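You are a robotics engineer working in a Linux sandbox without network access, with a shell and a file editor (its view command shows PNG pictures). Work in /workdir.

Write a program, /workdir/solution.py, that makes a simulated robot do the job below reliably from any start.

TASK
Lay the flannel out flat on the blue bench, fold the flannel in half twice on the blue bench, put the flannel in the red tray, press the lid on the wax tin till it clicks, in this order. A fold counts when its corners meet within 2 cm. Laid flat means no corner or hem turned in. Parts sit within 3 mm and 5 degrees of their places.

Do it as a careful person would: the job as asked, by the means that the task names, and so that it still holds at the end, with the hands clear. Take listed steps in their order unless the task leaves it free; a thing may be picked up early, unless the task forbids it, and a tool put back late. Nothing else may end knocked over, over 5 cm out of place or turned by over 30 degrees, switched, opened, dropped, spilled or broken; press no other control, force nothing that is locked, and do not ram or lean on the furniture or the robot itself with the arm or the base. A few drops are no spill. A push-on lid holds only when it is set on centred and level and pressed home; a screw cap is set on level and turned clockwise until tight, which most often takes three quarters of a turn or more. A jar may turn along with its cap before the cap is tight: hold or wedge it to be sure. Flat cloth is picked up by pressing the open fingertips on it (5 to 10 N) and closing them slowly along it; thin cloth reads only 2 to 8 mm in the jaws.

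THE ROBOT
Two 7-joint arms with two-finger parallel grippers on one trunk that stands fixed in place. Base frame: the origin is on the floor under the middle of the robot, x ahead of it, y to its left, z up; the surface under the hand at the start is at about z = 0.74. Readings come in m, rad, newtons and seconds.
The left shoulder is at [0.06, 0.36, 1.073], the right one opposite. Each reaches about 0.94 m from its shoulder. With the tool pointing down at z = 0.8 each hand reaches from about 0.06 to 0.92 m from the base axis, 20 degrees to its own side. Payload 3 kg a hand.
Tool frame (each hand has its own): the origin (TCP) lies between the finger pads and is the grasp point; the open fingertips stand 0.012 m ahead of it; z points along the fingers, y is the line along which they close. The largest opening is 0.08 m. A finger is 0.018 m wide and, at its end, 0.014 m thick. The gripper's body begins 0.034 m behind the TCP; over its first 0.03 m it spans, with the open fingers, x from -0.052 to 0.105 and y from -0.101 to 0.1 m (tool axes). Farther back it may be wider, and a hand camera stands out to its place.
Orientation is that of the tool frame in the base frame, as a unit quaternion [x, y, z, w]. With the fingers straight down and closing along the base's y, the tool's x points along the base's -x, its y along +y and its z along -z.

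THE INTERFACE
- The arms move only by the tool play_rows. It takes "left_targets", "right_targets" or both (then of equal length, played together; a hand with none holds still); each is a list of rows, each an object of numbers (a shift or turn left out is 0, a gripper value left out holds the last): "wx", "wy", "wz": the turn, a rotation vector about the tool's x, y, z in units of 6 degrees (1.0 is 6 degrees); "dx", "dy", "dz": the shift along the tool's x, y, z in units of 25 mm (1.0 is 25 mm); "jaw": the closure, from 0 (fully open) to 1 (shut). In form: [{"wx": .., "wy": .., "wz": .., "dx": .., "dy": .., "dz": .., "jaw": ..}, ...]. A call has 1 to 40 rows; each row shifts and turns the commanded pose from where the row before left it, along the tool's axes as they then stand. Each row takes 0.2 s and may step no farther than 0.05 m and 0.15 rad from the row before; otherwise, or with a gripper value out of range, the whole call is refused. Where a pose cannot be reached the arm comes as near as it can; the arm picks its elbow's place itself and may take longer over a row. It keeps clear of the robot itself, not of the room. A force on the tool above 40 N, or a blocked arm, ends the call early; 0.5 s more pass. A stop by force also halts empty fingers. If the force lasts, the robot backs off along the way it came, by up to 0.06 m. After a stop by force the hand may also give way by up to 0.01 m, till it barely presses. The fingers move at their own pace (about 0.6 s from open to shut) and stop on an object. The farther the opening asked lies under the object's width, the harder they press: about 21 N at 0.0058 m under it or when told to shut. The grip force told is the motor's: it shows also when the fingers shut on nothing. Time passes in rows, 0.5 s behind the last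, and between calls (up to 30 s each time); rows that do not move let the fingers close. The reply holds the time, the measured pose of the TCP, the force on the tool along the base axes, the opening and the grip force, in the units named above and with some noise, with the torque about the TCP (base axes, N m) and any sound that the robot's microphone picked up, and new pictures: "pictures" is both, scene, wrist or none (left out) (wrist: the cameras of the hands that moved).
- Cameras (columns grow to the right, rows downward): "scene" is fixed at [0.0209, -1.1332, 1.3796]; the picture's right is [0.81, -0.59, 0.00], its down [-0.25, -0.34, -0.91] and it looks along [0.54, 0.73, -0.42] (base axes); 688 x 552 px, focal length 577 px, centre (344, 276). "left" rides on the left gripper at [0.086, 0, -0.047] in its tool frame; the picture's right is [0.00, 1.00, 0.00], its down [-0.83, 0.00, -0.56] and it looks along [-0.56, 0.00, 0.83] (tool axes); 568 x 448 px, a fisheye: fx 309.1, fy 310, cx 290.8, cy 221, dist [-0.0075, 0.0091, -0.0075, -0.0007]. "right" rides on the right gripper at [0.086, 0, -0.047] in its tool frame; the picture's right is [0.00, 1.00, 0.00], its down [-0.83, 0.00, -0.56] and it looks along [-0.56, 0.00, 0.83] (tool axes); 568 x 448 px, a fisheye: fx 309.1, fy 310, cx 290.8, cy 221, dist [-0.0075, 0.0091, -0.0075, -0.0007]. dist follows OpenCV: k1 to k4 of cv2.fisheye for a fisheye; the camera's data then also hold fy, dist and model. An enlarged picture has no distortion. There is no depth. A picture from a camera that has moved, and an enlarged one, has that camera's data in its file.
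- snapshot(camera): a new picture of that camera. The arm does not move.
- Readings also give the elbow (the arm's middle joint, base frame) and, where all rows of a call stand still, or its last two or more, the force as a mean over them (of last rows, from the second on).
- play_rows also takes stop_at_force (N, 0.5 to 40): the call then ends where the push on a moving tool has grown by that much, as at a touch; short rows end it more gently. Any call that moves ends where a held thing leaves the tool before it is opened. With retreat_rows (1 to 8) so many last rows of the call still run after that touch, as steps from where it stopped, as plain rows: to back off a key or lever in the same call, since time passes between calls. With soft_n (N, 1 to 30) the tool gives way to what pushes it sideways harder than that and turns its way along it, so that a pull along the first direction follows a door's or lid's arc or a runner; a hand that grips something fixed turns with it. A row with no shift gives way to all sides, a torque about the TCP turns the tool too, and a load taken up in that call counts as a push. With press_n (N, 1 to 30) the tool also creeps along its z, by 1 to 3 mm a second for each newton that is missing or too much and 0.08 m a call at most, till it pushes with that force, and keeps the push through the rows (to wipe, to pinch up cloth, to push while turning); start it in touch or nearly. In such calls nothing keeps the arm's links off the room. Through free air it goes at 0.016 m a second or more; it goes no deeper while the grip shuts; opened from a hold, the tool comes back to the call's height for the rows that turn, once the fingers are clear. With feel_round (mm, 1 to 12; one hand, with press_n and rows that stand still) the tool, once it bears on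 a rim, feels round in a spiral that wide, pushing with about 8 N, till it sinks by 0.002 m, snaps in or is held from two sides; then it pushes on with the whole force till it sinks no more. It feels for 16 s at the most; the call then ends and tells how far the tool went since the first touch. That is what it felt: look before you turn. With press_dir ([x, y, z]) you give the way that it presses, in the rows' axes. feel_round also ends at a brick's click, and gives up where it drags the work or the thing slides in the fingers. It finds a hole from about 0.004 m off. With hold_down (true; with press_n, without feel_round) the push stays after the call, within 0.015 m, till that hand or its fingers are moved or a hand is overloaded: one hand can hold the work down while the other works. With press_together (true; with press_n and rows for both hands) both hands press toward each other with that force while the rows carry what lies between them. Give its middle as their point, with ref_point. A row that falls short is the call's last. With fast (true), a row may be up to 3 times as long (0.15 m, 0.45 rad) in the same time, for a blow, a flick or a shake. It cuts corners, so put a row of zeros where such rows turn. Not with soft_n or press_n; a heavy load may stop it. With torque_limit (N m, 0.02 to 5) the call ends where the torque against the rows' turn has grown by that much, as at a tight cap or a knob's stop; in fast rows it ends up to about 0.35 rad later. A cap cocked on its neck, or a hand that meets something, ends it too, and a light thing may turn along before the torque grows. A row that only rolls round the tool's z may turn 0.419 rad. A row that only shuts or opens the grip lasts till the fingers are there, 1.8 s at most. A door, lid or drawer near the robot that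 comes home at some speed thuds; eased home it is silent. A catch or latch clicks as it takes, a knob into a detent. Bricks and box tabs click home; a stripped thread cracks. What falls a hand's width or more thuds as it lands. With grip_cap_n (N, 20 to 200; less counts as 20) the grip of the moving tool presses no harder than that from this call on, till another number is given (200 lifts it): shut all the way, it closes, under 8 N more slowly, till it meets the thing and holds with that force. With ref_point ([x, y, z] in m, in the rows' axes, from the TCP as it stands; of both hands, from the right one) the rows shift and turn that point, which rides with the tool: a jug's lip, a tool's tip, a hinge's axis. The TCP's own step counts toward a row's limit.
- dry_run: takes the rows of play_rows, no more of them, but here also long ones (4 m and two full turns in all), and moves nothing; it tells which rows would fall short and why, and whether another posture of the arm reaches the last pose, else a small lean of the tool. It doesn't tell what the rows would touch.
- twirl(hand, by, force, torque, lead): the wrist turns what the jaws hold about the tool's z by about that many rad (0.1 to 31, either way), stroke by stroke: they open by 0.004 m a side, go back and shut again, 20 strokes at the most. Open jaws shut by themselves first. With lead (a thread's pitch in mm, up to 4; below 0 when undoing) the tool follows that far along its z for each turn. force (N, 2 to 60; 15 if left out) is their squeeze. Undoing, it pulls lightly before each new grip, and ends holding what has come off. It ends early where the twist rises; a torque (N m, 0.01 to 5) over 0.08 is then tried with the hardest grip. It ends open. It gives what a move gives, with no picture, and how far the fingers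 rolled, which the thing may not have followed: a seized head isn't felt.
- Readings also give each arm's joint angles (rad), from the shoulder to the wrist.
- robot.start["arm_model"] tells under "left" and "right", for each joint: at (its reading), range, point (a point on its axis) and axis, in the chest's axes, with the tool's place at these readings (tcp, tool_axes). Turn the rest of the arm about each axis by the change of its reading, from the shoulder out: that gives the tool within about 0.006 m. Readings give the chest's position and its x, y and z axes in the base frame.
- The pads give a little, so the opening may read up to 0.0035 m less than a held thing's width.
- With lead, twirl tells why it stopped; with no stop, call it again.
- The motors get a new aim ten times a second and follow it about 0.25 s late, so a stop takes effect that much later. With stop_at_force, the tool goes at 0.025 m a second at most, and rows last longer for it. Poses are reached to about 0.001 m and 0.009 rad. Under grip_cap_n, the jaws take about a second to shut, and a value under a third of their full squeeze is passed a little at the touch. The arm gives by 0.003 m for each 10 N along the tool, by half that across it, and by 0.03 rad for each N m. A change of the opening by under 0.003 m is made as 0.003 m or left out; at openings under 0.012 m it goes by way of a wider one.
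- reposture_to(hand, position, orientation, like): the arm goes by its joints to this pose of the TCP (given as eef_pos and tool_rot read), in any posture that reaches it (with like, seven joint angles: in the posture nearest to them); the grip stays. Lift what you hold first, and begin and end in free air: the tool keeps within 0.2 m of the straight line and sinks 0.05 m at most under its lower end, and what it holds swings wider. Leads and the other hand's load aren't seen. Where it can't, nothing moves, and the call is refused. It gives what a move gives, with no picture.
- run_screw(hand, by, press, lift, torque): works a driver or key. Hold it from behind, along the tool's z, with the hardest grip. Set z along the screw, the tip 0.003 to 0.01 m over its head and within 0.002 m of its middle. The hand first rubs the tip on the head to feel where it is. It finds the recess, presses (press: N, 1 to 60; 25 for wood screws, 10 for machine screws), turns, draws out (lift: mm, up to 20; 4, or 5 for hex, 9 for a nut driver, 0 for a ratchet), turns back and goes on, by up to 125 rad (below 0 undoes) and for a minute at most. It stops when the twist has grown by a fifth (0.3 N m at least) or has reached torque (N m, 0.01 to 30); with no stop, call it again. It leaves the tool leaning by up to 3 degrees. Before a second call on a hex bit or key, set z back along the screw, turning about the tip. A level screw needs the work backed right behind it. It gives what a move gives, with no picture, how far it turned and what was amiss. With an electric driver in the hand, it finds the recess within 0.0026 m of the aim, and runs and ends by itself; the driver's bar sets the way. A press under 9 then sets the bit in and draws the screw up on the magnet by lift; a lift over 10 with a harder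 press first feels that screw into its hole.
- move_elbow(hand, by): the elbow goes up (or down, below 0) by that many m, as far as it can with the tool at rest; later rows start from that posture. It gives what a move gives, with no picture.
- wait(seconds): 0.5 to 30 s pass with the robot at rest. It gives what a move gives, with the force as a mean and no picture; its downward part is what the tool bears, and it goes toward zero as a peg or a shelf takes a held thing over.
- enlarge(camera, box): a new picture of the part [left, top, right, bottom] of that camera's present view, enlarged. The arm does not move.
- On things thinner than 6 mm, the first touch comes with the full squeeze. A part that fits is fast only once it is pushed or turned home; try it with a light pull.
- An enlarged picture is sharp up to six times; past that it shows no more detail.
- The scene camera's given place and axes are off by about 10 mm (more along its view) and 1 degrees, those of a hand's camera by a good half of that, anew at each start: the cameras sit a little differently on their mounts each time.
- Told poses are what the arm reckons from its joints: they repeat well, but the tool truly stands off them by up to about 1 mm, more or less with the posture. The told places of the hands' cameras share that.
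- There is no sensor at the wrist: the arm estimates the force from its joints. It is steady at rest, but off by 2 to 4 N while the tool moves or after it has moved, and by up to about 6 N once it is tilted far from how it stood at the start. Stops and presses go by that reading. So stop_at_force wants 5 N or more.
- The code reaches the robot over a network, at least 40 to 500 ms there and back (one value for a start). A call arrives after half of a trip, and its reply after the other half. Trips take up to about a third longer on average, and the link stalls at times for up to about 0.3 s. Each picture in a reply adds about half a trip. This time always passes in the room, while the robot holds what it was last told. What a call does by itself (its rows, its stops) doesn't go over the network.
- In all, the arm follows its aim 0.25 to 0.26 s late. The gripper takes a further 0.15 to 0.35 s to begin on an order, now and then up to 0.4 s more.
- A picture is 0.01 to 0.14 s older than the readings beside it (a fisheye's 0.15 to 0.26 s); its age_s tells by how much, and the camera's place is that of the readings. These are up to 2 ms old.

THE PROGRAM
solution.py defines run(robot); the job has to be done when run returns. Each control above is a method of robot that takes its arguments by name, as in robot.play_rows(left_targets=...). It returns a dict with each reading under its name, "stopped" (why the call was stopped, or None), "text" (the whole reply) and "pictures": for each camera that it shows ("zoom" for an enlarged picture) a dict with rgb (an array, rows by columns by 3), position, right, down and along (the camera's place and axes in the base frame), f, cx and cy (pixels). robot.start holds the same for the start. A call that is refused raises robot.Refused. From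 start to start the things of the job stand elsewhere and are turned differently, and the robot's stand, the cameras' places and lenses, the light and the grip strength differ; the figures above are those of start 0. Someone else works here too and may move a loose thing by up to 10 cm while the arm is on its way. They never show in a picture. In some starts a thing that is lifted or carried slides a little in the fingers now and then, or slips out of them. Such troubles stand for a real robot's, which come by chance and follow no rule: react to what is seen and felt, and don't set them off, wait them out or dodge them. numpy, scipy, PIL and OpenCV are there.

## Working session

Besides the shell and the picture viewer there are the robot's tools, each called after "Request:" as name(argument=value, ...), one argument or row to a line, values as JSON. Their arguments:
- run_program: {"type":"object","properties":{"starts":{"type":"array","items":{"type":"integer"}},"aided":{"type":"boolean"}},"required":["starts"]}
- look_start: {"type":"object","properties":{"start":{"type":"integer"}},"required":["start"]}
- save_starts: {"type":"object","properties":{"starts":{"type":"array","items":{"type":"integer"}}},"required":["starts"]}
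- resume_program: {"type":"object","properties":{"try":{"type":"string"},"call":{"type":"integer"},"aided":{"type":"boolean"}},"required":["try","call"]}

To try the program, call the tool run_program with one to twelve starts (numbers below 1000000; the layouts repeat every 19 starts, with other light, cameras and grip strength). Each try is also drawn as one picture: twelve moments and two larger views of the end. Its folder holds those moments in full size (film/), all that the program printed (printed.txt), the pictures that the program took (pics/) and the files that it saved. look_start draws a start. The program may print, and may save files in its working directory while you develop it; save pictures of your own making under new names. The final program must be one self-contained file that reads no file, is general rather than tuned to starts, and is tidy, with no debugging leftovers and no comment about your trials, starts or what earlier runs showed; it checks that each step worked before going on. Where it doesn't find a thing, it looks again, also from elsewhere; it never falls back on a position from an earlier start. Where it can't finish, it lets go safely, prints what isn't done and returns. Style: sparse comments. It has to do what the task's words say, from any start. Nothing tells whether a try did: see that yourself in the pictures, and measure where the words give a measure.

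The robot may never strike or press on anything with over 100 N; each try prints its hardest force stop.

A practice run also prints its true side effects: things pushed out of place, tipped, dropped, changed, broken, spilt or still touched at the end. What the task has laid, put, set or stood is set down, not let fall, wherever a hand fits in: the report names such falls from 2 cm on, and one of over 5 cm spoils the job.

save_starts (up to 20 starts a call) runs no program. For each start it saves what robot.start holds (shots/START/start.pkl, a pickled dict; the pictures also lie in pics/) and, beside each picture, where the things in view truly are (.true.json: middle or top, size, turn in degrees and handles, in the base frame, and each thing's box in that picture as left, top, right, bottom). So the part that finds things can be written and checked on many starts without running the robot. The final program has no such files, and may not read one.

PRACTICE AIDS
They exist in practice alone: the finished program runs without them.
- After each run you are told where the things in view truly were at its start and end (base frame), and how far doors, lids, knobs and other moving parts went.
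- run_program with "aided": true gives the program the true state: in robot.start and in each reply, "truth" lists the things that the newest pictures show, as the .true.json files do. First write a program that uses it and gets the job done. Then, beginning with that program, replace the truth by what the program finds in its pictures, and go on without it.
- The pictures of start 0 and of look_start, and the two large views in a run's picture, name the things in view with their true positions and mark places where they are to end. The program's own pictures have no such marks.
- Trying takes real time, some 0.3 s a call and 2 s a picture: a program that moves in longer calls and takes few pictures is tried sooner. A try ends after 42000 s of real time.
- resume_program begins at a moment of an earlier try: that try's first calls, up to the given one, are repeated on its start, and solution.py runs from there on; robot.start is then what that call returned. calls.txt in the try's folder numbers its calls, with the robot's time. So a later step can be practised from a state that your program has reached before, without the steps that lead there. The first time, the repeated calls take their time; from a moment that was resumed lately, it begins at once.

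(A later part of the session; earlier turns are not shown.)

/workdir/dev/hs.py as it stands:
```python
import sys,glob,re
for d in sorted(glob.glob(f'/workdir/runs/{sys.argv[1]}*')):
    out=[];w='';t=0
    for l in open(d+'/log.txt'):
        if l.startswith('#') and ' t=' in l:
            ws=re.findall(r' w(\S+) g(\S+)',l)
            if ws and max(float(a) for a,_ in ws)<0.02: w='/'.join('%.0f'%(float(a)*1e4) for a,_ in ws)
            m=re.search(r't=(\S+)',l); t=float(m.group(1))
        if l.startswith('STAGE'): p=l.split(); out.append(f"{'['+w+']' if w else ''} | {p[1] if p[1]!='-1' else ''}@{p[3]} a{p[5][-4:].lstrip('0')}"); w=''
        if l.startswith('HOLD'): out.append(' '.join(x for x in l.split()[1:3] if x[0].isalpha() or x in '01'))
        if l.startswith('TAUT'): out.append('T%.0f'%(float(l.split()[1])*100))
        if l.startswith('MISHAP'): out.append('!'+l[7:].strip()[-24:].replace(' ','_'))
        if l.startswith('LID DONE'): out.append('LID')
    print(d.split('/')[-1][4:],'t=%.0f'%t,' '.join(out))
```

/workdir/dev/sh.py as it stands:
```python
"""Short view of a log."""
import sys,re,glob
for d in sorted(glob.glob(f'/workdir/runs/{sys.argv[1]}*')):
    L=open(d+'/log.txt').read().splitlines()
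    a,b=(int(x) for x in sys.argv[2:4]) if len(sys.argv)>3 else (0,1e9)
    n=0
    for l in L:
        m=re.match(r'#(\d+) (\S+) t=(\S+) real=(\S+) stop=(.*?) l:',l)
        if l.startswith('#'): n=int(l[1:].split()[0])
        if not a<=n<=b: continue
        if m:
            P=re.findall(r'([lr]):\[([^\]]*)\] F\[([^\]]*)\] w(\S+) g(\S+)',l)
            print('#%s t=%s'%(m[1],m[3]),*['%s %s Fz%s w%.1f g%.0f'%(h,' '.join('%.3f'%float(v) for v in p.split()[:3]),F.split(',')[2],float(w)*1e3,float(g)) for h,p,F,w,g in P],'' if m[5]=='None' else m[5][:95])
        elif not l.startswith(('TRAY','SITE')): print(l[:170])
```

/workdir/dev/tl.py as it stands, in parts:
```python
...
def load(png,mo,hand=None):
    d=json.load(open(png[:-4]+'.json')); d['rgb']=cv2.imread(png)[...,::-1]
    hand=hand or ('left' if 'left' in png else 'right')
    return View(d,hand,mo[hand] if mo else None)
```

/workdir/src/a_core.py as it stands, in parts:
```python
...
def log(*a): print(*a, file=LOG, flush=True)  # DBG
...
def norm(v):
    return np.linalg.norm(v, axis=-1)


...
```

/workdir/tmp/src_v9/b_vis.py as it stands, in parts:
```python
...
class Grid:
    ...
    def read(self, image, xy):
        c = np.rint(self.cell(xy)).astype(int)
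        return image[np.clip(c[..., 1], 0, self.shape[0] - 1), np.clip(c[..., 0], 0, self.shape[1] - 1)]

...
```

```bash
cd /workdir; python3 dev/hs.py 055; ls runs/055_start113 | head -20; cat runs/055_start113/printed.txt | tail -5; grep -n "TRAY " runs/055_start113/log.txt | awk '{print $1,$2,$3,$4,$5,$6}' | uniq -f1 | head -60
```

```text
start101 t=457  | @5 a.29 rim T18 [21/23] | @21 a.58 rim T32 [27/27] | @37 a.62 rim T28 [27/25] | @59 a.52 hem T16 [127/125] | @81 a.63 whole T25 [131/133] | 0@104 a.97 fold 0 !a_pinch_has_missed [0/25] | @117 a.90 whole T25 [133/125] | 0@138 a1.01 fold 0 [27/25] | 1@157 a.50 fold 1 [32/47] | 2@183 a.25 stow [46/42] | 3@203 a.26 LID
start103 t=268  | @5 a.29 rim T21 [51/26] | @20 a.57 hem T23 [129/126] | 0@39 a1.01 fold 0 [26/26] | 1@57 a.51 fold 1 [36/47] | 2@83 a.26 stow [49/59] | 3@103 a.26 LID
start104 t=432  | @5 a.25 rim T20 [45/25] | @20 a.31 rim T28 [38/27] | @38 a.27 shake right  | @55 a.37 rim T40 [25/23] | @71 a.45 hem T24 [126/131] | @89 a.88 whole T25 [133/131] | 0@108 a1.00 fold 0 [25/20] | 1@124 a.51 fold 1 [34/34] | 2@150 a.26 stow [49/50] | 3@170 a.26 LID
start107 t=958  | @5 a.28 rim T25 [24/40] | @21 a.82 hem T23 [128/128] | @40 a1.00 wipe [0/0] | @49 a.88 whole T25 [132/128] | 0@70 a.99 fold 0 !a_pinch_has_missed [24/0] | @80 a.91 whole T26 [132/124] | 0@101 a1.02 fold 0 [24/24] | 1@119 a.51 fold 1 [40/48] | 2@145 a.26 stow !se_is_wedged_in_the_jaws [44/92] | @158 a.26 rim T17 [32/24] | @178 a.32 rim T41 [24/24] | @199 a.51 hem T20 [124/124] | @217 a.96 whole T25 [132/136] | 0@237 a1.01 fold 0 !a_pinch_has_missed [0/20] | @247 a.95 whole T25 [124/132] | 0@265 a1.02 fold 0 !a_pinch_has_missed [0/24] | @276 a.93 whole T25 [132/124] | 0@297 a1.02 fold 0 !a_pinch_has_missed [0/20] | @307 a.92 whole T25 [124/128] |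 0@325 a1.02 fold 0 [20/24] | 1@342 a.51 fold 1 [40/56] | 2@368 a.26 stow [44/56] | @388 a.27 rim T18 [32/24] | @412 a.59 hem T24 [124/132] | @431 a.94
start108 t=966  | @4 a.30 rim T19 [53/25] | @19 a.26 rim T18 [48/25] | @36 a.21 shake right  | @54 a.32 hem T15 [130/128] | @73 a.43 rim T35 [42/25] | @96 a.37 hem T19 [132/130] | @117 a.39 rim T31 [21/36] | @132 a.62 whole T24 [134/126] | @152 a.99 whole T25 [134/130] | @172 a.99 whole again T25 [132/126] | @193 a1.01 hem T23 [134/126] | @213 a.96 whole T25 [126/130] | @234 a.98 whole again T26 [126/132] | @255 a1.00 hem T23 [128/132] | @274 a.94 whole T25 [126/128] | @296 a.99 whole again T25 [132/126] | @317 a.98 hem T23 [132/126] | @338 a1.00 whole T26 [126/132] | @358 a.97 wipe [0/0] | @368 a.92 whole again T25 [134/128] | @388 a1.01 hem T23 [134/134] | @409 a1.01
start109 t=1156  | @5 a.22 shake right  | @17 a.36 hem T21 [133/129] | @35 a.45 whole T24 [129/133] | @53 a.76 hem T17 [133/117] | @72 a.85 hem T23 [129/133] | @91 a.89 hem T21 [129/125] | @110 a.94 hem T25 [133/133] | 0@131 a.99 fold 0 [20/27] | 1@149 a.51 fold 1 !_layer_has_stayed_behind [35/23] | @173 a.40 hem T27 [133/125] | 0@192 a1.00 fold 0 [27/27] | 1@209 a.51 fold 1 [31/47] | @236 a.26 rim T18 [20/27] | @251 a.31 rim T24 [23/16] | @266 a.67 whole T25 [133/129] | 0@286 a.98 fold 0 !a_pinch_has_missed [23/0] | @298 a.90 whole T25 [133/133] | @319 a.96 whole T25 [125/133] | @339 a.96 whole T25 [133/133] | 0@357 a.99 fold 0 [23/16] | 1@373 a.50 fold 1 !se_is_wedged_in_the_jaws [43/129] | @395 a.47 hem T25 [129/133] | 0@416 a1.00 fold 0 [23/23] | @433 a.52 hem T25 [129/129] | 0@452 a1.01 fold 0 [23/23] | 1@469 a.51 fold 1 [35/43] | 2@495 a.26 stow [47/55] | 3@515 a.26 !the_lid_has_moved LID
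start111 t=1029  | @5 a.30 rim T19 [27/27] | @22 a.62 hem T25 [132/132] | @41 a.60 hem T18 !an_arm_fell_short [24/24] | @67 a.43 rim T34 [42/33] | @83 a.42 hem T18 [132/129] | @102 a.46 rim T29 [18/24] | @117 a.70 hem T25 [129/126] | @137 a.99 wipe [0/0] | @147 a.91 hem T19 [132/132] | @166 a.98 whole T25 [135/126] | @186 a.99 wipe [9/0] | @196 a.91 whole again T25 [33/126] | @217 a1.00 hem T24 [132/132] | @236 a1.01 whole T25 [126/126] | @256 a.99 whole again T25 [132/126] | @277 a.99 hem T24 [123/132] | 0@297 a1.03 fold 0 [27/24] | 1@313 a.51 fold 1 [33/48] | 2@339 a.25 stow !_is_now_the_measured_one [45/54] | @360 a.21 rim T17 [21/21] | @377 a.31 rim T22 [21/15] | @397 a.77 hem T23 [126/132] | @416 a1.00 wipe [0/0] | @425 a.91 hem T24 [132/126] | 0@444 a.99 fold 0 [24/21] | 1@462 a.50 fold 1 [33/33] | 2@488 a.26 stow [45/24] | @508 a.27
start113 t=965  | @5 a.30 rim T27 [26/41] | @21 a.36 rim T34 [26/48] | @38 a.36 shake right  | @50 a.27 rim T35 [22/26] | @67 a.52 hem T23 [126/126] | @86 a.91 whole T24 [133/133] | @107 a.97 whole T25 [133/129] | @127 a.92 whole T25 [133/126] | 0@149 a.99 fold 0 [26/19] | @169 a.49 hem T25 [129/133] | @187 a.58 rim !the_flannel_has_moved  | @190 a.58 rim T29 [33/33] | @206 a.55 whole T25 [133/133] | @224 a.59 rim !and_has_lost_the_flannel [0/26] | @240 a.30 hem T17 [133/126] | @259 a.40 hem T14 [133/126] | @282 a.82 whole T25 [126/126] | @301 a.94 hem T24 [133/133] | @322 a.99 hem T25 [126/133] | @345 a1.02 hem T24 [133/133] | @365 a1.01 whole T25 [126/133] | @386 a1.00 whole T25 [122/126] | @408 a1.00
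start95 t=1081  | @5 a.29 rim T22 [32/25] | @21 a.50 rim T32 [43/25] | @38 a.54 whole T26 [126/124] | 0@60 a1.00 fold 0 !a_pinch_has_missed [25/0] | @71 a.93 whole T25 [124/133] | 0@93 a1.02 fold 0 [25/25] | 1@110 a.50 fold 1 [34/50] | @137 a.25 rim T18 [29/20] | @153 a.62 whole T26 [128/126] | 0@179 a.98 fold 0 [18/25] | 1@201 a.50 fold 1 !_layer_has_stayed_behind [32/25] | @222 a.40 hem T25 [124/133] | @242 a.53 rim T27 [25/25] | @259 a.75 whole T22 [126/128] | @282 a.97 wipe [0/0] | @293 a.87 whole T25 [133/133] | 0@313 a1.00 fold 0 [25/25] | 1@331 a.51 fold 1 [34/45] | 2@358 a.25 stow [45/59] | 3@378 a.26 !e_grip_on_the_lid_is_off !the_lid_has_slipped !the_lid_has_slipped !the_lid_has_slipped !the_lid_has_slipped !the_lid_has_slipped !the_lid_has_slipped !the_lid_has_slipped
start97 t=397  | @5 a.26 rim T26 [25/22] | @26 a.55 rim T34 [25/30] | @41 a.56 whole T23 [124/124] | @61 a.98 whole again T25 [129/122] | @83 a.99 hem T24 [132/133] | 0@103 a1.00 fold 0 [25/25] | 1@121 a.50 fold 1 [34/50] | 2@148 a.25 stow [46/50] | 3@168 a.26 LID
start98 t=768  | @5 a.25 rim T18 [44/26] | @21 a.24 rim T19 [26/26] | @36 a.71 whole T21 [125/133] | @56 a.87 rim T32 [18/21] | @71 a.83 whole T25 [125/125] | @89 a1.01 whole again T25 [135/125] | @108 a1.00 hem T24 [135/125] | @128 a1.01 wipe [0/0] | @138 a.90 hem T24 [133/133] | @158 a1.01 whole T25 [135/125] | @179 a.98 whole again T25 [133/125] | @200 a.97 hem T24 [135/133] | @219 a.99 whole T25 [125/127] | 0@240 a1.02 fold 0 [26/26] | 1@257 a.51 fold 1 [34/47] | 2@284 a.25 stow [39/55] | 3@304 a.26 LID
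start99 t=1038  | @5 a.27 rim T25 [25/48] | @21 a.35 rim T20 [32/21] | @40 a.45 rim T32 [40/27] | @64 a.38 rim T21 [25/25] | @80 a.66 hem T16 [126/105] | @101 a.74 hem T25 [132/132] | @120 a.95 hem T25 [132/132] | @142 a1.01 wipe [0/0] | @156 a.93 whole T24 [134/134] | @188 a.95 whole again T25 [132/134] | @207 a.96 hem T25 [126/132] | 0@227 a.99 fold 0 [19/19] | 1@244 a.51 fold 1 !_is_now_the_measured_one [32/25] | @279 a.34 rim T32 [50/23] | @295 a.45 hem T23 [126/126] | @316 a.77 whole T25 [132/132] | 0@336 a1.01 fold 0 [25/25] | 1@353 a.51 fold 1 [36/46] | 2@382 a.25 stow [40/57] | 3@403 a.26 !the_lid_has_slipped LID
cal.pkl
calls.txt
d01_006.png
d02_022.png
d03_038.png
d04_051.png
d05_068.png
d06_087.png
d07_108.png
d08_128.png
d09_150.png
d10_170.png
d11_188.png
d12_191.png
d13_207.png
d14_225.png
d15_241.png
d16_260.png
d17_283.png
d18_302.png
Stopped: out of practice time. Not done: laying the flannel flat, the first fold, the second fold, putting it in the tray, pressing the lid on.
7:TRAY 1.00 [0.45 0.28] 0 
11:TRAY 0.10 [0.446 0.274] 0 
47:TRAY 0.46 [0.452 0.274] 0 
78:TRAY 0.48 [0.448 0.274] 0 
102:TRAY 0.00 [0.728 0.496] 0 
133:TRAY 0.48 [0.448 0.274] 0 
170:TRAY 0.52 [0.446 0.254] 3 
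208:TRAY 0.50 [0.446 0.258] 4 
246:TRAY 0.52 [0.452 0.254] -4 
283:TRAY 0.54 [0.45 0.254] 0 
287:TRAY 1.00 [0.45 0.278] 0 
320:TRAY 0.38 [0.524 0.302] 22 
324:TRAY 1.00 [0.528 0.308] 22 
361:TRAY 0.31 [0.526 0.302] 22 
374:TRAY 0.39 [0.526 0.302] 21 
403:TRAY 0.28 [0.526 0.302] 21 
438:TRAY 0.26 [0.526 0.302] 22 
469:TRAY 0.00 [0.662 0.492] 0 
507:TRAY 0.25 [0.526 0.302] 22 
548:TRAY 0.36 [0.524 0.292] 27 
585:TRAY 0.25 [0.526 0.302] 22 
622:TRAY 0.29 [0.524 0.3 ] 23
665:TRAY 0.33 [0.524 0.294] 27 
705:TRAY 0.34 [0.524 0.294] 26 
742:TRAY 0.26 [0.524 0.3 ] 23
784:TRAY 0.29 [0.524 0.302] 22 
```

```bash
cd /workdir; python3 dev/sh.py 055_start113 149 170 | cut -c1-220; sed -n 283,324p runs/055_start113/log.txt | grep -E "SITE|HOLD" | cut -c1-200
```

```text
#149 t=365.0 l 0.400 0.199 1.139 Fz -0.1 w44.8 g0 r 0.401 -0.400 1.140 Fz -0.8 w44.8 g0 
SHAPE 0 off [-0.0061 -0.0004  0.0031 -0.0044] stray 0.0044 blunt 0.0041 skew 0.0083 area 0.994 [[0.294, -0.177], [0.617, -0.185], [0.634, 0.144], [0.301, 0.148]]
CORNERS [ 0.0004  0.0009  0.0029 -0.0005] [ 0.0077 -0.0009  0.0012  0.0082]
STAGE 0 call 149 area 0.99
#150 dry 27 every row is in reach
STATE 9 call 150 area 0.99 [(83, 1.3, 0.18, (326, 327)), (95, 0.7, 0.18, (328, 326)), (93, 1.9, 0.36, (327, 331)), (96, 1.0, 0.2, (332, 326))]
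HOLD fold 0 [ 0.4614 -0.0173] -2.035635795498621 to [ 0.434 -0.012] 0
#151 t=368.8 l 0.466 0.134 0.840 Fz 0.6 w38.5 g0 r 0.456 -0.168 0.841 Fz -0.5 w37.4 g0 
    TRUE [[0.294, -0.177, 0.747], [0.625, -0.185, 0.741], [0.636, 0.144, 0.741], [0.304, 0.154, 0.753]] 0.99 0.753
#152 t=370.3 l 0.466 0.135 0.766 Fz -0.1 w38.5 g0 r 0.456 -0.169 0.765 Fz 0.2 w37.4 g0 
#153 t=371.5 l 0.467 0.133 0.754 Fz 0.5 w38.5 g0 r 0.456 -0.170 0.755 Fz 0.3 w37.4 g0 
#154 t=373.0 l 0.468 0.133 0.753 Fz 5.6 w35.5 g0 r 0.456 -0.169 0.754 Fz 2.7 w37.4 g0 stopped in row 3 (left hand): the force on the tool passed its limit at 40 N (the readings are 
    TORQUE [-0.06, 0.02, 0.07] [0.16, 0.06, 0.03]
#155 t=374.3 l 0.468 0.134 0.753 Fz 10.1 w35.5 g0 r 0.456 -0.169 0.754 Fz 12.0 w37.4 g0 
    TORQUE [-0.02, 0.22, 0.07] [0.03, 0.3, -0.01]
#156 t=380.4 l 0.468 0.133 0.753 Fz 15.7 w2.6 g19 r 0.457 -0.169 0.754 Fz 6.6 w1.9 g20 
    TORQUE [-0.15, 0.19, 0.01] [0.09, 0.19, 0.15]
#157 t=381.2 l 0.466 0.135 0.776 Fz -0.2 w2.6 g20 r 0.456 -0.170 0.776 Fz -0.6 w1.9 g19 
#158 t=383.5 l 0.467 0.135 0.956 Fz 0.2 w2.6 g20 r 0.457 -0.169 0.955 Fz -0.6 w1.9 g19 
#159 t=386.4 l 0.220 0.139 0.954 Fz 0.7 w2.6 g20 r 0.220 -0.165 0.954 Fz -0.7 w1.9 g19 
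#160 t=387.3 l 0.220 0.139 0.954 Fz 0.7 w2.6 g19 r 0.220 -0.165 0.954 Fz -0.7 w1.9 g20 
    TRUE [[0.198, -0.178, 0.794], [0.24, -0.171, 0.799], [0.216, 0.16, 0.791], [0.194, 0.152, 0.796]] 0.12 0.956
#161 t=392.4 l 0.434 0.141 0.768 Fz 0.3 w2.6 g20 r 0.433 -0.164 0.766 Fz -0.4 w1.9 g20 
#162 t=393.2 l 0.434 0.141 0.768 Fz 0.5 w2.6 g20 r 0.433 -0.164 0.766 Fz -0.5 w1.9 g19 
    TRUE [[0.284, -0.173, 0.746], [0.29, -0.141, 0.747], [0.289, 0.161, 0.741], [0.289, 0.156, 0.753]] 0.49 0.769
#163 t=395.9 l 0.448 0.141 0.767 Fz 0.2 w30.3 g0 r 0.447 -0.165 0.766 Fz 0.6 w30.3 g0 
#164 t=397.8 l 0.471 0.141 0.759 Fz 0.4 w30.3 g0 r 0.469 -0.165 0.758 Fz 0.1 w30.3 g0 
#165 t=398.8 l 0.470 0.142 0.820 Fz -2.0 w30.3 g0 r 0.468 -0.166 0.818 Fz -0.3 w30.3 g0 
#166 t=401.1 l 0.401 0.138 1.081 Fz -0.4 w45.1 g0 r 0.400 -0.161 1.080 Fz -1.7 w44.4 g0 
    TRUE [[0.287, -0.164, 0.744], [0.292, -0.13, 0.744], [0.314, 0.172, 0.741], [0.313, 0.167, 0.753]] 0.5 0.767
#167 t=405.1 l 0.400 0.199 1.140 Fz -0.2 w45.1 g0 r 0.399 -0.400 1.141 Fz 1.0 w44.4 g0 
    TRUE [[0.287, -0.164, 0.744], [0.292, -0.13, 0.744], [0.314, 0.172, 0.741], [0.313, 0.167, 0.753]] 0.5 0.767
#168 t=408.0 l 0.400 0.199 1.140 Fz 0.6 w45.1 g0 r 0.399 -0.400 1.141 Fz -0.1 w44.4 g0 
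#169 t=409.3 l 0.400 0.199 1.141 Fz 0.7 w45.1 g0 r 0.399 -0.400 1.141 Fz 0.6 w44.4 g0 
SHAPE 1 off [-0.0019 -0.0009  0.0065 -0.0077] stray 0.0109 blunt 0.0148 skew 0.0026 area 0.492 [[0.443, -0.173], [0.474, 0.153], [0.311, 0.173], [0.286, -0.163]]
SHAPE 0 off [-0.0019 -0.1659  0.0065 -0.1727] stray 0.0109 blunt 0.0148 skew 0.0026 area 0.492 [[0.443, -0.173], [0.474, 0.153], [0.311, 0.173], [0.286, -0.163]]
STAGE -1 call 169 area 0.49
#170 dry 25 every row is in reach
HOLD hem  (array([0.3422, 0.1262]), array([ 0.9974, -0.0727])) (array([ 0.3234, -0.1133]), array([ 0.9984, -0.0559])) -4.4707569957724616 0.2402454999949829 [-89.7006  91
STATE 10 call 170 area 0.49 [(90, 0.5, 0.46, False), (119, 1.4, 0.1, False), (125, 1.4, 0.21, False), (91, 1.4, 0.22, (140, 335))]
SITE -1.282 [ 0.434 -0.012] 0 1 0.304 room 0.003 0.064 spare 0.053 0.02
HOLD fold 0 [ 0.4614 -0.0173] -2.035635795498621 to [ 0.434 -0.012] 0
```

```bash
cd /workdir; ls runs/055_start113/pics | awk -F_ '{print $1}' | uniq | tr '\n' ' ' | cut -c1-600; echo; sed -n 150,170p runs/055_start113/calls.txt | cut -c1-160; cat dev/pv.py
```

```text
000 001 002 004 010 028 031 050 053 068 071 088 092 111 115 136 139 159 162 181 182 187 197 199 203 205 209 227 229 230 232 246 250 267 269 284 286 305 307 327 331 348 351 369 373 393 398 417 419 438 441 461 

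150 365.4 s dry_run
151 368.8 s play_rows
152 370.3 s play_rows
153 371.5 s play_rows
154 373.0 s play_rows
155 374.3 s play_rows
156 380.4 s play_rows
157 381.2 s play_rows
158 383.5 s play_rows
159 386.4 s play_rows
160 387.3 s play_rows
161 392.4 s play_rows
162 393.2 s play_rows
163 395.9 s play_rows
164 397.8 s play_rows
165 398.8 s play_rows
166 401.1 s play_rows
167 405.1 s play_rows
168 408.0 s reposture_to
169 409.3 s reposture_to
170 410.4 s dry_run
"""pv.py RUN first last [scale]: all hand pictures whose file numbers lie in a range."""
import sys,glob,os,cv2,numpy as np
d=glob.glob('/workdir/runs/'+sys.argv[1]+'*')[0]; a,b=int(sys.argv[2]),int(sys.argv[3])
ns=sorted({int(os.path.basename(f).split('_')[0]) for f in glob.glob(d+'/pics/*t.png')}); print([n for n in ns if a-30<=n<=b+30]); ns=[n for n in ns if a<=n<=b]
def rd(n,h):
    f=f'{d}/pics/{n:03d}_{h}.png'; im=cv2.imread(f) if os.path.exists(f) else np.zeros((448,568,3),np.uint8)
    im=im[:,60:508].copy(); cv2.putText(im,f'{n}{h[0]}',(4,24),0,.9,(255,255,255),2); return im
im=np.hstack([np.vstack([rd(n,h) for h in ('left','right')]) for n in ns]); f=min(1.2,1500/im.shape[1])
cv2.imwrite('/workdir/tmp/m.png',cv2.resize(im,None,fx=f,fy=f,interpolation=cv2.INTER_AREA))
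```

```bash
cd /workdir/dev; python3 pv.py 055_start113 159 205
```

```text
[136, 139, 159, 162, 181, 182, 187, 197, 199, 203, 205, 209, 227, 229, 230, 232]
```

View /workdir/tmp/m.png

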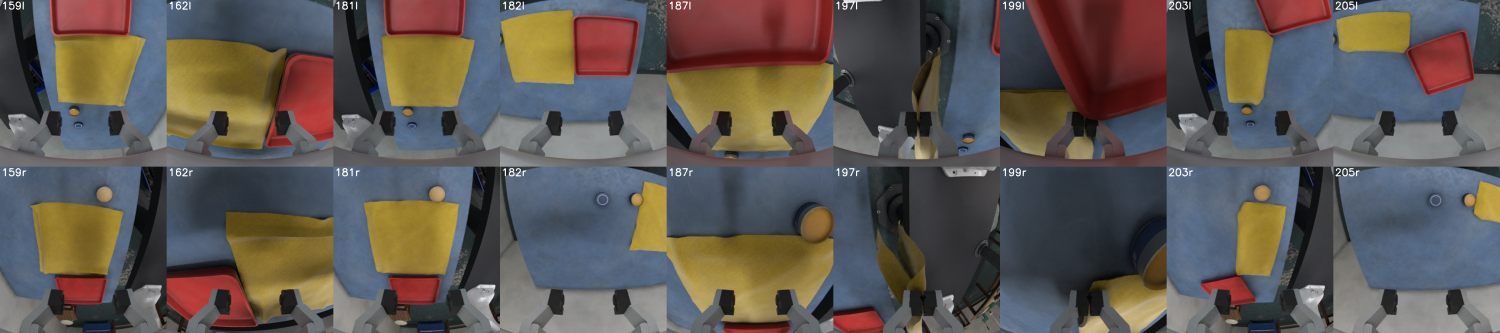

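```bash
cd /workdir; grep -h "^BENCH" runs/055_start113/log.txt; for d in runs/05[2-5]_*; do echo -n "$(basename $d) L$(( ${d##*start} % 19 )) "; grep -B3 "HOLD fold" $d/log.txt | grep -E "^SITE" | awk '{for(i=1;i<=NF;i++) if($i=="room") printf "%s/%s ", $(i+1), $(i+2)}'; echo; done 2>/dev/null | head -50; cat dev/ld.py
```

```text
BENCH 0.26 (array([0.45, 0.28]), 0) [ 0.374 -0.208] [ 0.39 -0.34]
052_start93 L17 
053_start93 L17 
054_start82 L6 
055_start101 L6 0.012/0.067 0.012/0.067 0.045/0.062 
055_start103 L8 0.044/0.06 0.045/0.063 
055_start104 L9 0.039/0.063 0.045/0.062 
055_start107 L12 0.045/0.062 0.045/0.062 0.045/0.062 0.039/0.062 0.039/0.062 0.039/0.062 0.039/0.062 0.044/0.06 
055_start108 L13 
055_start109 L14 0.012/0.063 0.045/0.059 0.012/0.063 0.045/0.059 0.015/0.067 0.013/0.065 0.045/0.062 0.013/0.065 0.013/0.065 0.045/0.062 
055_start111 L16 0.037/0.07 0.043/0.06 0.037/0.059 0.045/0.062 
055_start113 L18 0.003/0.064 
055_start95 L0 0.045/0.071 0.045/0.071 0.051/0.083 0.045/0.071 0.051/0.083 0.045/0.071 0.051/0.083 
055_start97 L2 0.028/0.058 0.044/0.059 
055_start98 L3 0.038/0.062 0.043/0.062 
055_start99 L4 0.019/0.063 0.043/0.06 0.019/0.063 0.043/0.06 
"""Loads the surveys of logged runs: for d, s in surveys('035')."""
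import sys,re,glob,os,json,pickle,numpy as np,cv2
src=''.join(open(f).read() for f in sorted(glob.glob('/workdir/src/[a-g]_*.py'))).replace("LOG = open('log.txt', 'a')","LOG = open('/dev/null', 'a')")
exec(src,globals())
def picture(f):
    p=json.load(open(f[:-4]+'.json')); p['rgb']=cv2.imread(f)[...,::-1]; return p
def events(d):
    """Yields (line, newest picture files, newest true corners)."""
    nums=sorted({int(os.path.basename(f)[:3]) for f in glob.glob(d+'/pics/*t.json')})[1:]; k=-1; true=None; fs={}
    for l in open(d+'/log.txt'):
        if l.startswith('#') and 'play_rows' in l and l.strip().endswith(']'):
            k+=1; fs={h:f'{d}/pics/{nums[k]:03d}_{h}.png' for h in HANDS if k<len(nums) and os.path.exists(f'{d}/pics/{nums[k]:03d}_{h}.png')}
        if 'TRUE' in l: true=np.array(eval(re.search(r'\[\[.*\]\]',l).group(0)))
        yield l,fs,true
def views_of(d,fs):
    m=pickle.load(open(d+'/cal.pkl','rb'))[0]; return [View(picture(f),h,m[h]) for h,f in fs.items()]
def surveys(*prefixes):
    for d in sorted(x for p in prefixes for x in glob.glob(f'/workdir/runs/{p}*')):
        if not os.path.exists(d+'/cal.pkl') or not os.path.exists(d+'/log.txt'): continue
        for l,fs,true in events(d):
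            if l.startswith('STAGE') and len(l.split())>5: yield d,int(l.split()[1]),int(l.split()[3]),float(l.split()[-1]),fs,true
def short(d): return d.split('/')[-1][:3]+'_'+d.split('start')[1]
```

```bash
cd /workdir; for d in runs/0*; do n=${d##*start}; [ $((n % 19)) = 18 ] && [ -f $d/log.txt ] && { echo "$(basename $d): $(grep -h '^BENCH' $d/log.txt | cut -c1-90)"; grep -E "HOLD fold 0" $d/log.txt | cut -c1-120;  grep -E "^TRAY 1.00" $d/log.txt | uniq | tail -3; }; done 2>/dev/null; ls shots | tr '\n' ' '; python3 - <<'E'
import json,glob
for s in (18,6,12,14,4,2):
    for f in glob.glob(f'/workdir/shots/{s}/pics/*scene*.true.json')[:1]:
        j=json.load(open(f)); j=j if isinstance(j,list) else j.get('things',j)
        print(s,[(o['name'],o.get('centre'),o.get('size'),o.get('turn')) for o in j if any(k in o['name'] for k in('tray','wax'))])
E
```

```text
025_start37: BENCH 0.26 (array([0.452, 0.282]), 0) [ 0.376 -0.206] [ 0.39  -0.342]
HOLD fold 0 [ 0.4585 -0.0144] 0.09632836742196105 to [0.524 0.036] 70
HOLD fold 0 [ 0.4589 -0.0142] -0.15721055678383777 to [0.53 0.03] 70
TRAY 1.00 [0.452 0.282] 0
TRAY 1.00 [0.45  0.282] 0
TRAY 1.00 [0.452 0.284] -1
035_start56: BENCH 0.258 (array([0.448, 0.284]), 0) [ 0.374 -0.204] [ 0.388 -0.34 ]
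HOLD fold 0 [ 0.4575 -0.0103] -0.34975839578328305 to [0.534 0.036] 70
HOLD fold 0 [ 0.4533 -0.0118] -0.838768232795644 to [0.522 0.036] 70
HOLD fold 0 [ 0.4582 -0.0171] 1.136416835078279 to [0.522 0.036] 70
TRAY 1.00 [0.448 0.284] 0
TRAY 1.00 [0.45  0.284] 0
TRAY 1.00 [0.45  0.286] 0
045_start75: BENCH 0.26 (array([0.45 , 0.282]), 0) [ 0.374 -0.206] [ 0.39 -0.34]
TRAY 1.00 [0.45  0.282] 0
046_start94: BENCH 0.26 (array([0.45 , 0.282]), 0) [ 0.374 -0.206] [ 0.388 -0.34 ]
HOLD fold 0 [ 0.4554 -0.0143] -0.16559999044804385 to [ 0.434 -0.012] 0
HOLD fold 0 [ 0.4583 -0.0148] -0.28112910436692573 to [ 0.614 -0.072] -4
TRAY 1.00 [0.45 0.28] 0
TRAY 1.00 [0.448 0.28 ] 0
TRAY 1.00 [0.45 0.28] 0
055_start113: BENCH 0.26 (array([0.45, 0.28]), 0) [ 0.374 -0.208] [ 0.39 -0.34]
HOLD fold 0 [ 0.4614 -0.0173] -2.035635795498621 to [ 0.434 -0.012] 0
TRAY 1.00 [0.45 0.28] 0
TRAY 1.00 [0.45  0.278] 0
TRAY 1.00 [0.528 0.308] 22
0 1 10 11 12 13 14 15 16 17 18 19 2 3 4 5 6 7 8 9 18 [('red tray', None, [0.231, 0.231], None), ('wax tin', [0.374, -0.206, 0.753], [0.052, 0.052, 0.027], None), ('wax tin lid', [0.389, -0.34, 0.746], [0.056, 0.056, 0.012], None), ('red tray', [0.45, 0.28, 0.755], [0.245, 0.245, 0.03], None)]
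6 [('red tray', None, [0.231, 0.231], None), ('wax tin', [0.466, -0.47, 0.753], [0.052, 0.052, 0.027], None), ('wax tin lid', [0.48, -0.277, 0.746], [0.056, 0.056, 0.012], None), ('red tray', [0.55, 0.23, 0.755], [0.245, 0.245, 0.03], None)]
12 [('red tray', None, [0.231, 0.231], None), ('wax tin', [0.427, -0.401, 0.753], [0.052, 0.052, 0.027], None), ('wax tin lid', [0.706, -0.279, 0.746], [0.056, 0.056, 0.012], None), ('red tray', [0.55, 0.23, 0.755], [0.245, 0.245, 0.03], None)]
14 [('red tray', None, [0.231, 0.231], None), ('wax tin', [0.615, -0.327, 0.753], [0.052, 0.052, 0.027], None), ('wax tin lid', [0.532, -0.468, 0.746], [0.056, 0.056, 0.012], None), ('red tray', [0.6, 0.18, 0.755], [0.245, 0.245, 0.03], None)]
4 [('red tray', None, [0.231, 0.231], None), ('wax tin', [0.423, -0.297, 0.753], [0.052, 0.052, 0.027], None), ('wax tin lid', [0.408, -0.439, 0.746], [0.056, 0.056, 0.012], None), ('red tray', [0.45, 0.23, 0.755], [0.245, 0.245, 0.03], None)]
2 [('red tray', None, [0.231, 0.231], None), ('wax tin', [0.388, -0.311, 0.753], [0.052, 0.052, 0.027], None), ('wax tin lid', [0.512, -0.31, 0.746], [0.056, 0.056, 0.012], None), ('red tray', [0.5, 0.23, 0.755], [0.245, 0.245, 0.03], None)]
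```

```bash
cd /workdir; cat > dev/ms.py <<'E'
import glob,re,sys
for d in sorted(x for p in sys.argv[1:] for x in glob.glob(f'/workdir/runs/{p}*')):
    L=open(d+'/log.txt').read().splitlines()
    for i,l in enumerate(L):
        if l.startswith('HOLD fold 0'):
            rows=[]
            for m in L[i+1:i+30]:
                P=re.findall(r'([lr]):\[([^\]]*)\] F\[([^\]]*)\] w(\S+) g(\S+)',m)
                if P:
                    rows.append((m.split()[0],P,'stop=None' not in m))
                    if max(float(p[3]) for p in P)<0.015: break
                if m.startswith('MISHAP'): break
            if len(rows)<3: continue
            a,b=rows[-2],rows[-1]
            print(d[-12:].replace('start',''),b[0],'miss' if min(float(p[3]) for p in b[1])<0.0012 else '    ','STOP' if any(r[2] for r in rows[3:]) else '    ',*['| %s x%.2f z%.4f F%5.1f w%.1f -> z%.4f F%5.1f w%.1f'%(p[0],float(p[1].split()[0]),float(p[1].split()[2]),float(p[2].split(',')[2]),float(p[3])*1e3,float(q[1].split()[2]),float(q[2].split(',')[2]),float(q[3])*1e3) for p,q in zip(a[1],b[1])])
E
python3 dev/ms.py 055 046; grep -c AGAIN runs/055*/log.txt | tr '\n' ' '
```

```text
/046_76 #248           | l x0.49 z0.7536 F  8.5 w37.2 -> z0.7537 F  6.4 w2.7 | r x0.48 z0.7539 F  8.6 w37.2 -> z0.7542 F  7.6 w2.7
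/046_78 #238           | l x0.66 z0.7538 F  9.2 w37.2 -> z0.7538 F  8.7 w2.7 | r x0.35 z0.7535 F  6.1 w37.4 -> z0.7536 F  7.5 w2.7
/046_79 #225           | l x0.62 z0.7535 F  6.5 w37.0 -> z0.7535 F  8.2 w2.7 | r x0.64 z0.7539 F  6.6 w36.5 -> z0.7540 F  6.1 w1.7
/046_80 #119           | l x0.45 z0.7538 F 12.9 w36.1 -> z0.7541 F  3.3 w2.5 | r x0.45 z0.7537 F  5.5 w35.7 -> z0.7538 F 11.0 w1.9
/046_80 #274           | l x0.47 z0.7538 F  7.0 w35.7 -> z0.7538 F  9.2 w1.9 | r x0.45 z0.7541 F  8.5 w35.7 -> z0.7541 F  7.0 w2.5
/046_82 #53           | l x0.68 z0.7539 F  7.4 w36.7 -> z0.7538 F  5.4 w2.0 | r x0.39 z0.7541 F  7.2 w37.0 -> z0.7542 F  7.8 w2.5
/046_85 #264 miss      | l x0.59 z0.7537 F  7.4 w37.1 -> z0.7535 F  7.2 w0.0 | r x0.58 z0.7539 F  9.2 w37.1 -> z0.7538 F  6.4 w2.0
/046_88 #168           | l x0.57 z0.7546 F  8.7 w36.7 -> z0.7546 F  8.2 w2.7 | r x0.60 z0.7543 F  7.8 w36.7 -> z0.7542 F  6.1 w2.7
/046_90 #285           | l x0.59 z0.7532 F  8.1 w36.7 -> z0.7531 F  8.6 w2.5 | r x0.60 z0.7533 F  8.8 w36.7 -> z0.7534 F  6.5 w1.8
/046_92 #76           | l x0.39 z0.7541 F  7.9 w36.6 -> z0.7542 F  7.9 w2.5 | r x0.69 z0.7538 F  8.1 w36.9 -> z0.7538 F  5.7 w2.5
/046_93 #199           | l x0.47 z0.7538 F  8.3 w36.7 -> z0.7538 F  7.3 w2.5 | r x0.48 z0.7532 F  8.5 w37.1 -> z0.7532 F  8.4 w2.5
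/046_93 #263           | l x0.48 z0.7542 F  8.0 w37.1 -> z0.7543 F  6.4 w2.5 | r x0.48 z0.7533 F 19.1 w36.5 -> z0.7533 F 15.3 w2.5
/046_94 #185           | l x0.46 z0.7540 F 21.0 w36.7 -> z0.7542 F  9.0 w2.4 | r x0.46 z0.7540 F  6.2 w36.7 -> z0.7541 F 10.3 w2.4
/046_94 #263           | l x0.46 z0.7540 F  6.9 w36.7 -> z0.7541 F  6.8 w2.4 | r x0.46 z0.7539 F 10.3 w36.4 -> z0.7540 F  7.0 w2.4
055_101 #111 miss      | l x0.60 z0.7529 F  8.6 w36.9 -> z0.7530 F  5.3 w0.0 | r x0.57 z0.7539 F  7.7 w37.2 -> z0.7539 F  7.6 w2.5
055_101 #145           | l x0.54 z0.7534 F  7.4 w36.7 -> z0.7531 F  8.6 w2.7 | r x0.54 z0.7537 F  8.0 w36.7 -> z0.7539 F  8.1 w2.5
055_103 #46           | l x0.54 z0.7536 F  9.4 w36.3 -> z0.7537 F  8.7 w2.6 | r x0.56 z0.7538 F  8.7 w36.7 -> z0.7539 F  7.4 w2.6
055_104 #114           | l x0.58 z0.7538 F  7.3 w37.3 -> z0.7540 F  8.1 w2.5 | r x0.59 z0.7540 F  7.3 w36.4 -> z0.7538 F  6.1 w2.0
055_107 #76           | l x0.56 z0.7542 F  5.9 w36.8 -> z0.7542 F  6.5 w2.4 | r x0.62 z0.7542 F  9.6 w36.8 -> z0.7542 F  9.3 w10.8
055_107 #108           | l x0.55 z0.7537 F  9.6 w36.8 -> z0.7538 F  9.7 w2.4 | r x0.57 z0.7540 F  8.9 w36.8 -> z0.7540 F  8.2 w2.4
055_107 #243 miss      | l x0.56 z0.7542 F  8.1 w37.2 -> z0.7541 F  6.3 w0.0 | r x0.59 z0.7541 F  9.5 w36.8 -> z0.7541 F  8.6 w2.0
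055_107 #272 miss      | l x0.55 z0.7540 F  6.6 w36.8 -> z0.7541 F  8.1 w0.0 | r x0.57 z0.7542 F  6.2 w36.8 -> z0.7541 F  6.0 w2.4
055_107 #303 miss      | l x0.56 z0.7540 F  9.7 w37.2 -> z0.7539 F  9.0 w0.0 | r x0.58 z0.7542 F  8.6 w37.2 -> z0.7540 F  7.2 w2.0
055_107 #331           | l x0.55 z0.7539 F  9.2 w36.8 -> z0.7541 F  7.9 w2.0 | r x0.57 z0.7543 F 10.0 w37.2 -> z0.7543 F  6.1 w2.4
055_109 #138           | l x0.60 z0.7542 F  8.0 w36.7 -> z0.7542 F  7.1 w2.0 | r x0.60 z0.7538 F  7.5 w37.1 -> z0.7542 F  8.1 w2.7
055_109 #198           | l x0.58 z0.7542 F  8.7 w36.3 -> z0.7542 F  8.8 w2.7 | r x0.59 z0.7539 F  7.4 w37.1 -> z0.7539 F  6.5 w2.7
055_109 #292 miss      | l x0.58 z0.7543 F  8.8 w35.5 -> z0.7542 F  8.2 w2.3 | r x0.58 z0.7541 F  7.8 w37.1 -> z0.7543 F  6.9 w0.0
055_109 #363           | l x0.60 z0.7544 F  8.7 w36.7 -> z0.7544 F  8.2 w2.3 | r x0.61 z0.7540 F  8.5 w36.7 -> z0.7541 F  8.1 w1.6
055_109 #422           | l x0.59 z0.7542 F  7.4 w37.4 -> z0.7543 F  7.3 w2.3 | r x0.62 z0.7541 F  9.1 w37.1 -> z0.7541 F  7.1 w2.3
055_109 #458           | l x0.59 z0.7543 F  9.2 w36.7 -> z0.7542 F  8.1 w2.7 | r x0.59 z0.7538 F  8.0 w37.4 -> z0.7539 F  6.8 w2.7
055_111 #303           | l x0.53 z0.7538 F  8.4 w36.9 -> z0.7539 F  7.4 w2.7 | r x0.55 z0.7539 F  6.2 w36.3 -> z0.7539 F  6.6 w2.7
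055_111 #451           | l x0.53 z0.7538 F  9.4 w36.9 -> z0.7538 F  8.5 w2.4 | r x0.54 z0.7540 F  7.2 w37.2 -> z0.7540 F  5.5 w2.4
055_113 #156      STOP | l x0.47 z0.7534 F 10.1 w35.5 -> z0.7533 F 15.7 w2.6 | r x0.46 z0.7539 F 12.0 w37.4 -> z0.7540 F  6.6 w1.9
/055_95 #67 miss      | l x0.47 z0.7541 F  9.0 w36.7 -> z0.7542 F  1.8 w2.5 | r x0.47 z0.7539 F  7.4 w37.1 -> z0.7540 F  6.8 w0.4
/055_95 #100           | l x0.48 z0.7539 F 10.6 w37.3 -> z0.7544 F 10.5 w2.5 | r x0.51 z0.7539 F  5.3 w37.3 -> z0.7539 F  6.8 w2.5
/055_95 #190           | l x0.46 z0.7543 F  5.3 w37.1 -> z0.7543 F  8.1 w1.8 | r x0.47 z0.7538 F  3.8 w36.5 -> z0.7537 F  8.5 w2.5
/055_95 #319           | l x0.49 z0.7543 F  6.3 w36.7 -> z0.7545 F  5.9 w2.5 | r x0.51 z0.7538 F 12.2 w36.5 -> z0.7539 F  6.6 w2.5
/055_97 #110           | l x0.52 z0.7541 F  7.8 w36.9 -> z0.7541 F  5.2 w2.5 | r x0.52 z0.7532 F  7.3 w37.0 -> z0.7532 F  6.1 w2.5
/055_98 #246           | l x0.60 z0.7546 F  9.0 w37.4 -> z0.7548 F  7.9 w2.6 | r x0.67 z0.7537 F  9.9 w36.9 -> z0.7537 F  7.8 w2.6
/055_99 #234           | l x0.45 z0.7539 F  4.5 w36.7 -> z0.7539 F  8.6 w2.1 | r x0.45 z0.7542 F  5.9 w35.5 -> z0.7539 F  9.4 w1.9
/055_99 #342           | l x0.47 z0.7540 F  7.4 w35.7 -> z0.7542 F  4.0 w2.5 | r x0.46 z0.7541 F  7.4 w35.9 -> z0.7541 F 23.6 w2.5
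runs/055_start101/log.txt:1 runs/055_start103/log.txt:0 runs/055_start104/log.txt:1 runs/055_start107/log.txt:3 runs/055_start108/log.txt:2 runs/055_start109/log.txt:0 runs/055_start111/log.txt:1 runs/055_start113/log.txt:0 runs/055_start95/log.txt:0 runs/055_start97/log.txt:1 runs/055_start98/log.txt:0 runs/055_start99/log.txt:2 
```

```bash
cd /workdir; for s in 108 98 111 113; do echo == $s; python3 - <<E
import re,numpy as np
L=open('runs/055_start$s/log.txt').read().splitlines()
true=None;last=''
for i,l in enumerate(L):
    if 'TRUE' in l: true=np.array(eval(re.search(r'\[\[.*\]\]',l).group(0))); lo=l.split()[-2]
    if l.startswith('SHAPE 0'): last=re.sub(r' +',' ',l[8:l.index('area')]); c=''
    if l.startswith('CORNERS'): c=l[7:]
    if l.startswith('STAGE') and float(l.split()[-1])>0.965:
        sides=np.linalg.norm(true[:,:2]-np.roll(true[:,:2],1,0),axis=1)
        print(l.split()[1],l.split()[3],last,c and np.round(np.array([float(x) for x in re.findall(r'-?\d\.\d*',c)])[:4]*1e3),'| T',(sides*1e3).round().astype(int),((true[:,2]-0.74)*1e3).round().astype(int),lo)
E
done
```

```text
== 108
-1 152 off [ 0.0048 -0.0017 -0.0091 -0.0063] stray 0.0092 blunt 0.0133 skew 0.0028  [ 5.  4. 10.  3.] | T [323 317 303 331] [ 4  1 10  1] 0.97
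-1 172 off [ 0.0043 -0.0027 -0.0045 -0.0097] stray 0.0093 blunt 0.0128 skew 0.0015  [ 1.  1.  1. 12.] | T [326 315 309 336] [3 1 4 1] 0.98
-1 193 off [ 0.0036 -0.0013 0.0007 0.0031] stray 0.0097 blunt 0.0135 skew 0.0030   | T [332 316 317 333] [2 1 6 1] 1.0
-1 234 off [ 0.0071 -0.0105 -0.0045 -0.009 ] stray 0.0124 blunt 0.0146 skew 0.0009   | T [331 310 316 328] [2 1 6 1] 0.97
-1 255 off [ 0.0046 -0.005 -0.0005 -0.0047] stray 0.0132 blunt 0.0145 skew 0.0016   | T [335 313 318 325] [2 1 8 2] 0.98
-1 296 off [ 0.0067 -0.0038 -0.0024 -0.0115] stray 0.0123 blunt 0.0140 skew 0.0036   | T [337 313 313 328] [1 1 4 2] 0.97
-1 317 off [ 0.0071 -0.0108 -0.0018 -0.0098] stray 0.0104 blunt 0.0141 skew 0.0076   | T [330 312 315 326] [1 1 4 1] 0.96
-1 338 off [ 0.0033 -0.0062 0.0065 -0.0082] stray 0.0081 blunt 0.0097 skew 0.0013  [ 1.  2. 13.  6.] | T [335 315 318 331] [1 1 8 2] 1.0
-1 358 off [ 0.0017 -0.0212 -0.0012 -0.0003] stray 0.0110 blunt 0.0155 skew 0.0080   | T [314 315 317 327] [1 1 8 1] 0.96
-1 388 off [ 0.0052 -0.0001 -0.0017 -0.0013] stray 0.0083 blunt 0.0120 skew 0.0052  [ 1.  2. -0. 13.] | T [336 315 318 334] [1 1 7 2] 1.0
-1 409 off [ 0.0038 -0.0015 0.0049 -0.0017] stray 0.0095 blunt 0.0135 skew 0.0016   | T [335 314 316 330] [ 1  1 10  2] 1.0
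== 98
-1 89 off [ 0.0015 -0.0049 -0.0004 0.0054] stray 0.0080 blunt 0.0112 skew 0.0052  [ 1. 11. -2.  3.] | T [319 332 334 322] [ 8  1  2 24] 1.0
-1 108 off [ 0.0064 -0.0078 -0.0045 0.0006] stray 0.0081 blunt 0.0114 skew 0.0013  [ 2.  6. 12. -3.] | T [319 332 326 314] [ 8  1 19 23] 0.98
-1 128 off [-0.0026 -0.0032 0.0035 0.0032] stray 0.0114 blunt 0.0155 skew 0.0144   | T [325 334 326 318] [ 6  1  2 23] 0.99
-1 158 off [ 0.0023 0.0018 0.0001 -0.0018] stray 0.0085 blunt 0.0108 skew 0.0047  [ 1.  2. 12.  1.] | T [329 330 337 322] [ 6  1  1 22] 0.99
-1 179 off [ 0.0055 -0.0056 -0.0009 -0.014 ] stray 0.0089 blunt 0.0119 skew 0.0047  [ 5.  2.  2. 13.] | T [326 322 332 320] [13  1  1 23] 0.97
-1 200 off [ 0.0006 0.004 -0.0006 -0.0283] stray 0.0075 blunt 0.0092 skew 0.0075   | T [294 331 338 322] [ 9  1  1 20] 0.96
-1 219 off [ 0.0032 -0.0046 -0.0018 -0.008 ] stray 0.0089 blunt 0.0118 skew 0.0012  [ 0. 14.  3.  2.] | T [326 329 327 323] [ 5  1  1 20] 0.95
0 240 off [ 0.0033 -0.0003 0.0026 0.0048] stray 0.0093 blunt 0.0115 skew 0.0056  [ 2.  2. 11.  5.] | T [327 332 338 323] [ 7  1  1 22] 1.0
== 111
-1 137 off [-0.0006 0.0051 0. -0.0103] stray 0.0108 blunt 0.0143 skew 0.0113   | T [334 311 309 318] [ 1 21 17  1] 0.98
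-1 166 off [-0.0054 -0.0212 0.0084 0.0078] stray 0.0241 blunt 0.0314 skew 0.0322   | T [335 293 295 326] [ 1  2 10  1] 0.96
-1 186 off [-0.0007 -0.0038 0.0032 -0.0077] stray 0.0137 blunt 0.0188 skew 0.0115   | T [335 310 311 324] [ 1 21 10  1] 0.99
-1 217 off [-0.0003 0.0033 0.0037 -0.0118] stray 0.0071 blunt 0.0078 skew 0.0020  [11.  3.  3.  3.] | T [335 321 319 323] [ 1 22 13  1] 0.98
-1 236 off [-0.0005 -0.0001 0.0044 0.0012] stray 0.0045 blunt 0.0061 skew 0.0029  [ 2.  3. 10.  3.] | T [333 325 325 327] [ 1 19 10  1] 0.99
-1 256 off [ 0.0023 -0.0071 0.0004 -0.0068] stray 0.0090 blunt 0.0071 skew 0.0031  [10.  4.  4.  2.] | T [335 326 326 322] [ 1 19  9  1] 0.98
-1 277 off [ 0.0036 -0.0098 -0.0002 -0.0049] stray 0.0123 blunt 0.0076 skew 0.0099   | T [334 326 326 320] [ 1 19 11  1] 0.97
0 297 off [0.0043 0.0042 0.0052 0.0006] stray 0.0043 blunt 0.0064 skew 0.0022  [4. 8. 3. 2.] | T [334 325 326 330] [ 1 20 10  1] 1.0
-1 416 off [ 0.0027 -0.006 0.0004 0.0035] stray 0.0120 blunt 0.0170 skew 0.0128   | T [324 312 316 314] [ 9  1  1 10] 0.99
0 444 off [ 0.002 -0.0062 0.0008 -0.0038] stray 0.0049 blunt 0.0062 skew 0.0008  [3. 5. 6. 6.] | T [324 329 324 323] [ 9  1  1 10] 0.99
== 113
-1 107 off [ 0.0002 -0.0063 -0.0029 -0.0163] stray 0.0091 blunt 0.0033 skew 0.0042   | T [325 334 333 330] [ 7  1  1 13] 0.99
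0 149 off [-0.0061 -0.0004 0.0031 -0.0044] stray 0.0044 blunt 0.0041 skew 0.0083  [ 0.  1.  3. -0.] | T [331 331 329 332] [ 7  1  1 13] 0.99
-1 322 off [ 0.0048 0.005 -0.0073 -0.0091] stray 0.0088 blunt 0.0074 skew 0.0028  [ 8.  2. 10.  2.] | T [317 324 329 327] [ 6 19  3 13] 0.98
-1 345 off [ 0.0031 -0.0012 0.0035 0.0048] stray 0.0064 blunt 0.0091 skew 0.0007  [ 4.  1. 11.  1.] | T [326 333 334 322] [ 6 13  3 15] 1.0
-1 365 off [ 0.0032 0.0001 0.0023 -0.0017] stray 0.0121 blunt 0.0079 skew 0.0007   | T [322 333 333 325] [ 6 14  3 16] 1.0
-1 386 off [ 0.0027 -0.005 0.0002 -0.0006] stray 0.0065 blunt 0.0096 skew 0.0011  [ 2. 12.  0.  7.] | T [321 327 333 324] [ 9 13  3 15] 0.99
-1 408 off [-0.007 0.002 0.0058 -0.0053] stray 0.0081 blunt 0.0117 skew 0.0064  [ 2.  5.  3. 11.] | T [323 321 329 325] [ 4 17  3 15] 0.98
```

```bash
cd /workdir; ls runs/055_start108/d*.png | tr '\n' ' ' | sed 's#runs/055_start108/##g'; python3 - <<'E'
import cv2,glob,numpy as np
fs=sorted(glob.glob('/workdir/runs/055_start108/d*.png'))[7:22]
ims=[]
for f in fs:
    im=cv2.imread(f)[90:470,60:460]; im=im.copy(); cv2.putText(im,f[-7:-4],(4,24),0,.8,(255,255,255),2); ims.append(im)
while len(ims)%5: ims.append(ims[0]*0)
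m=np.vstack([np.hstack(ims[i:i+5]) for i in range(0,len(ims),5)])
cv2.imwrite('/workdir/tmp/m.png',cv2.resize(m,None,fx=.8,fy=.8,interpolation=cv2.INTER_AREA))
E
```

```text
d01_005.png d02_020.png d03_036.png d04_055.png d05_074.png d06_097.png d07_118.png d08_133.png d09_153.png d10_173.png d11_194.png d12_214.png d13_235.png d14_256.png d15_275.png d16_297.png d17_318.png d18_339.png d19_359.png d20_369.png d21_389.png d22_409.png 
```

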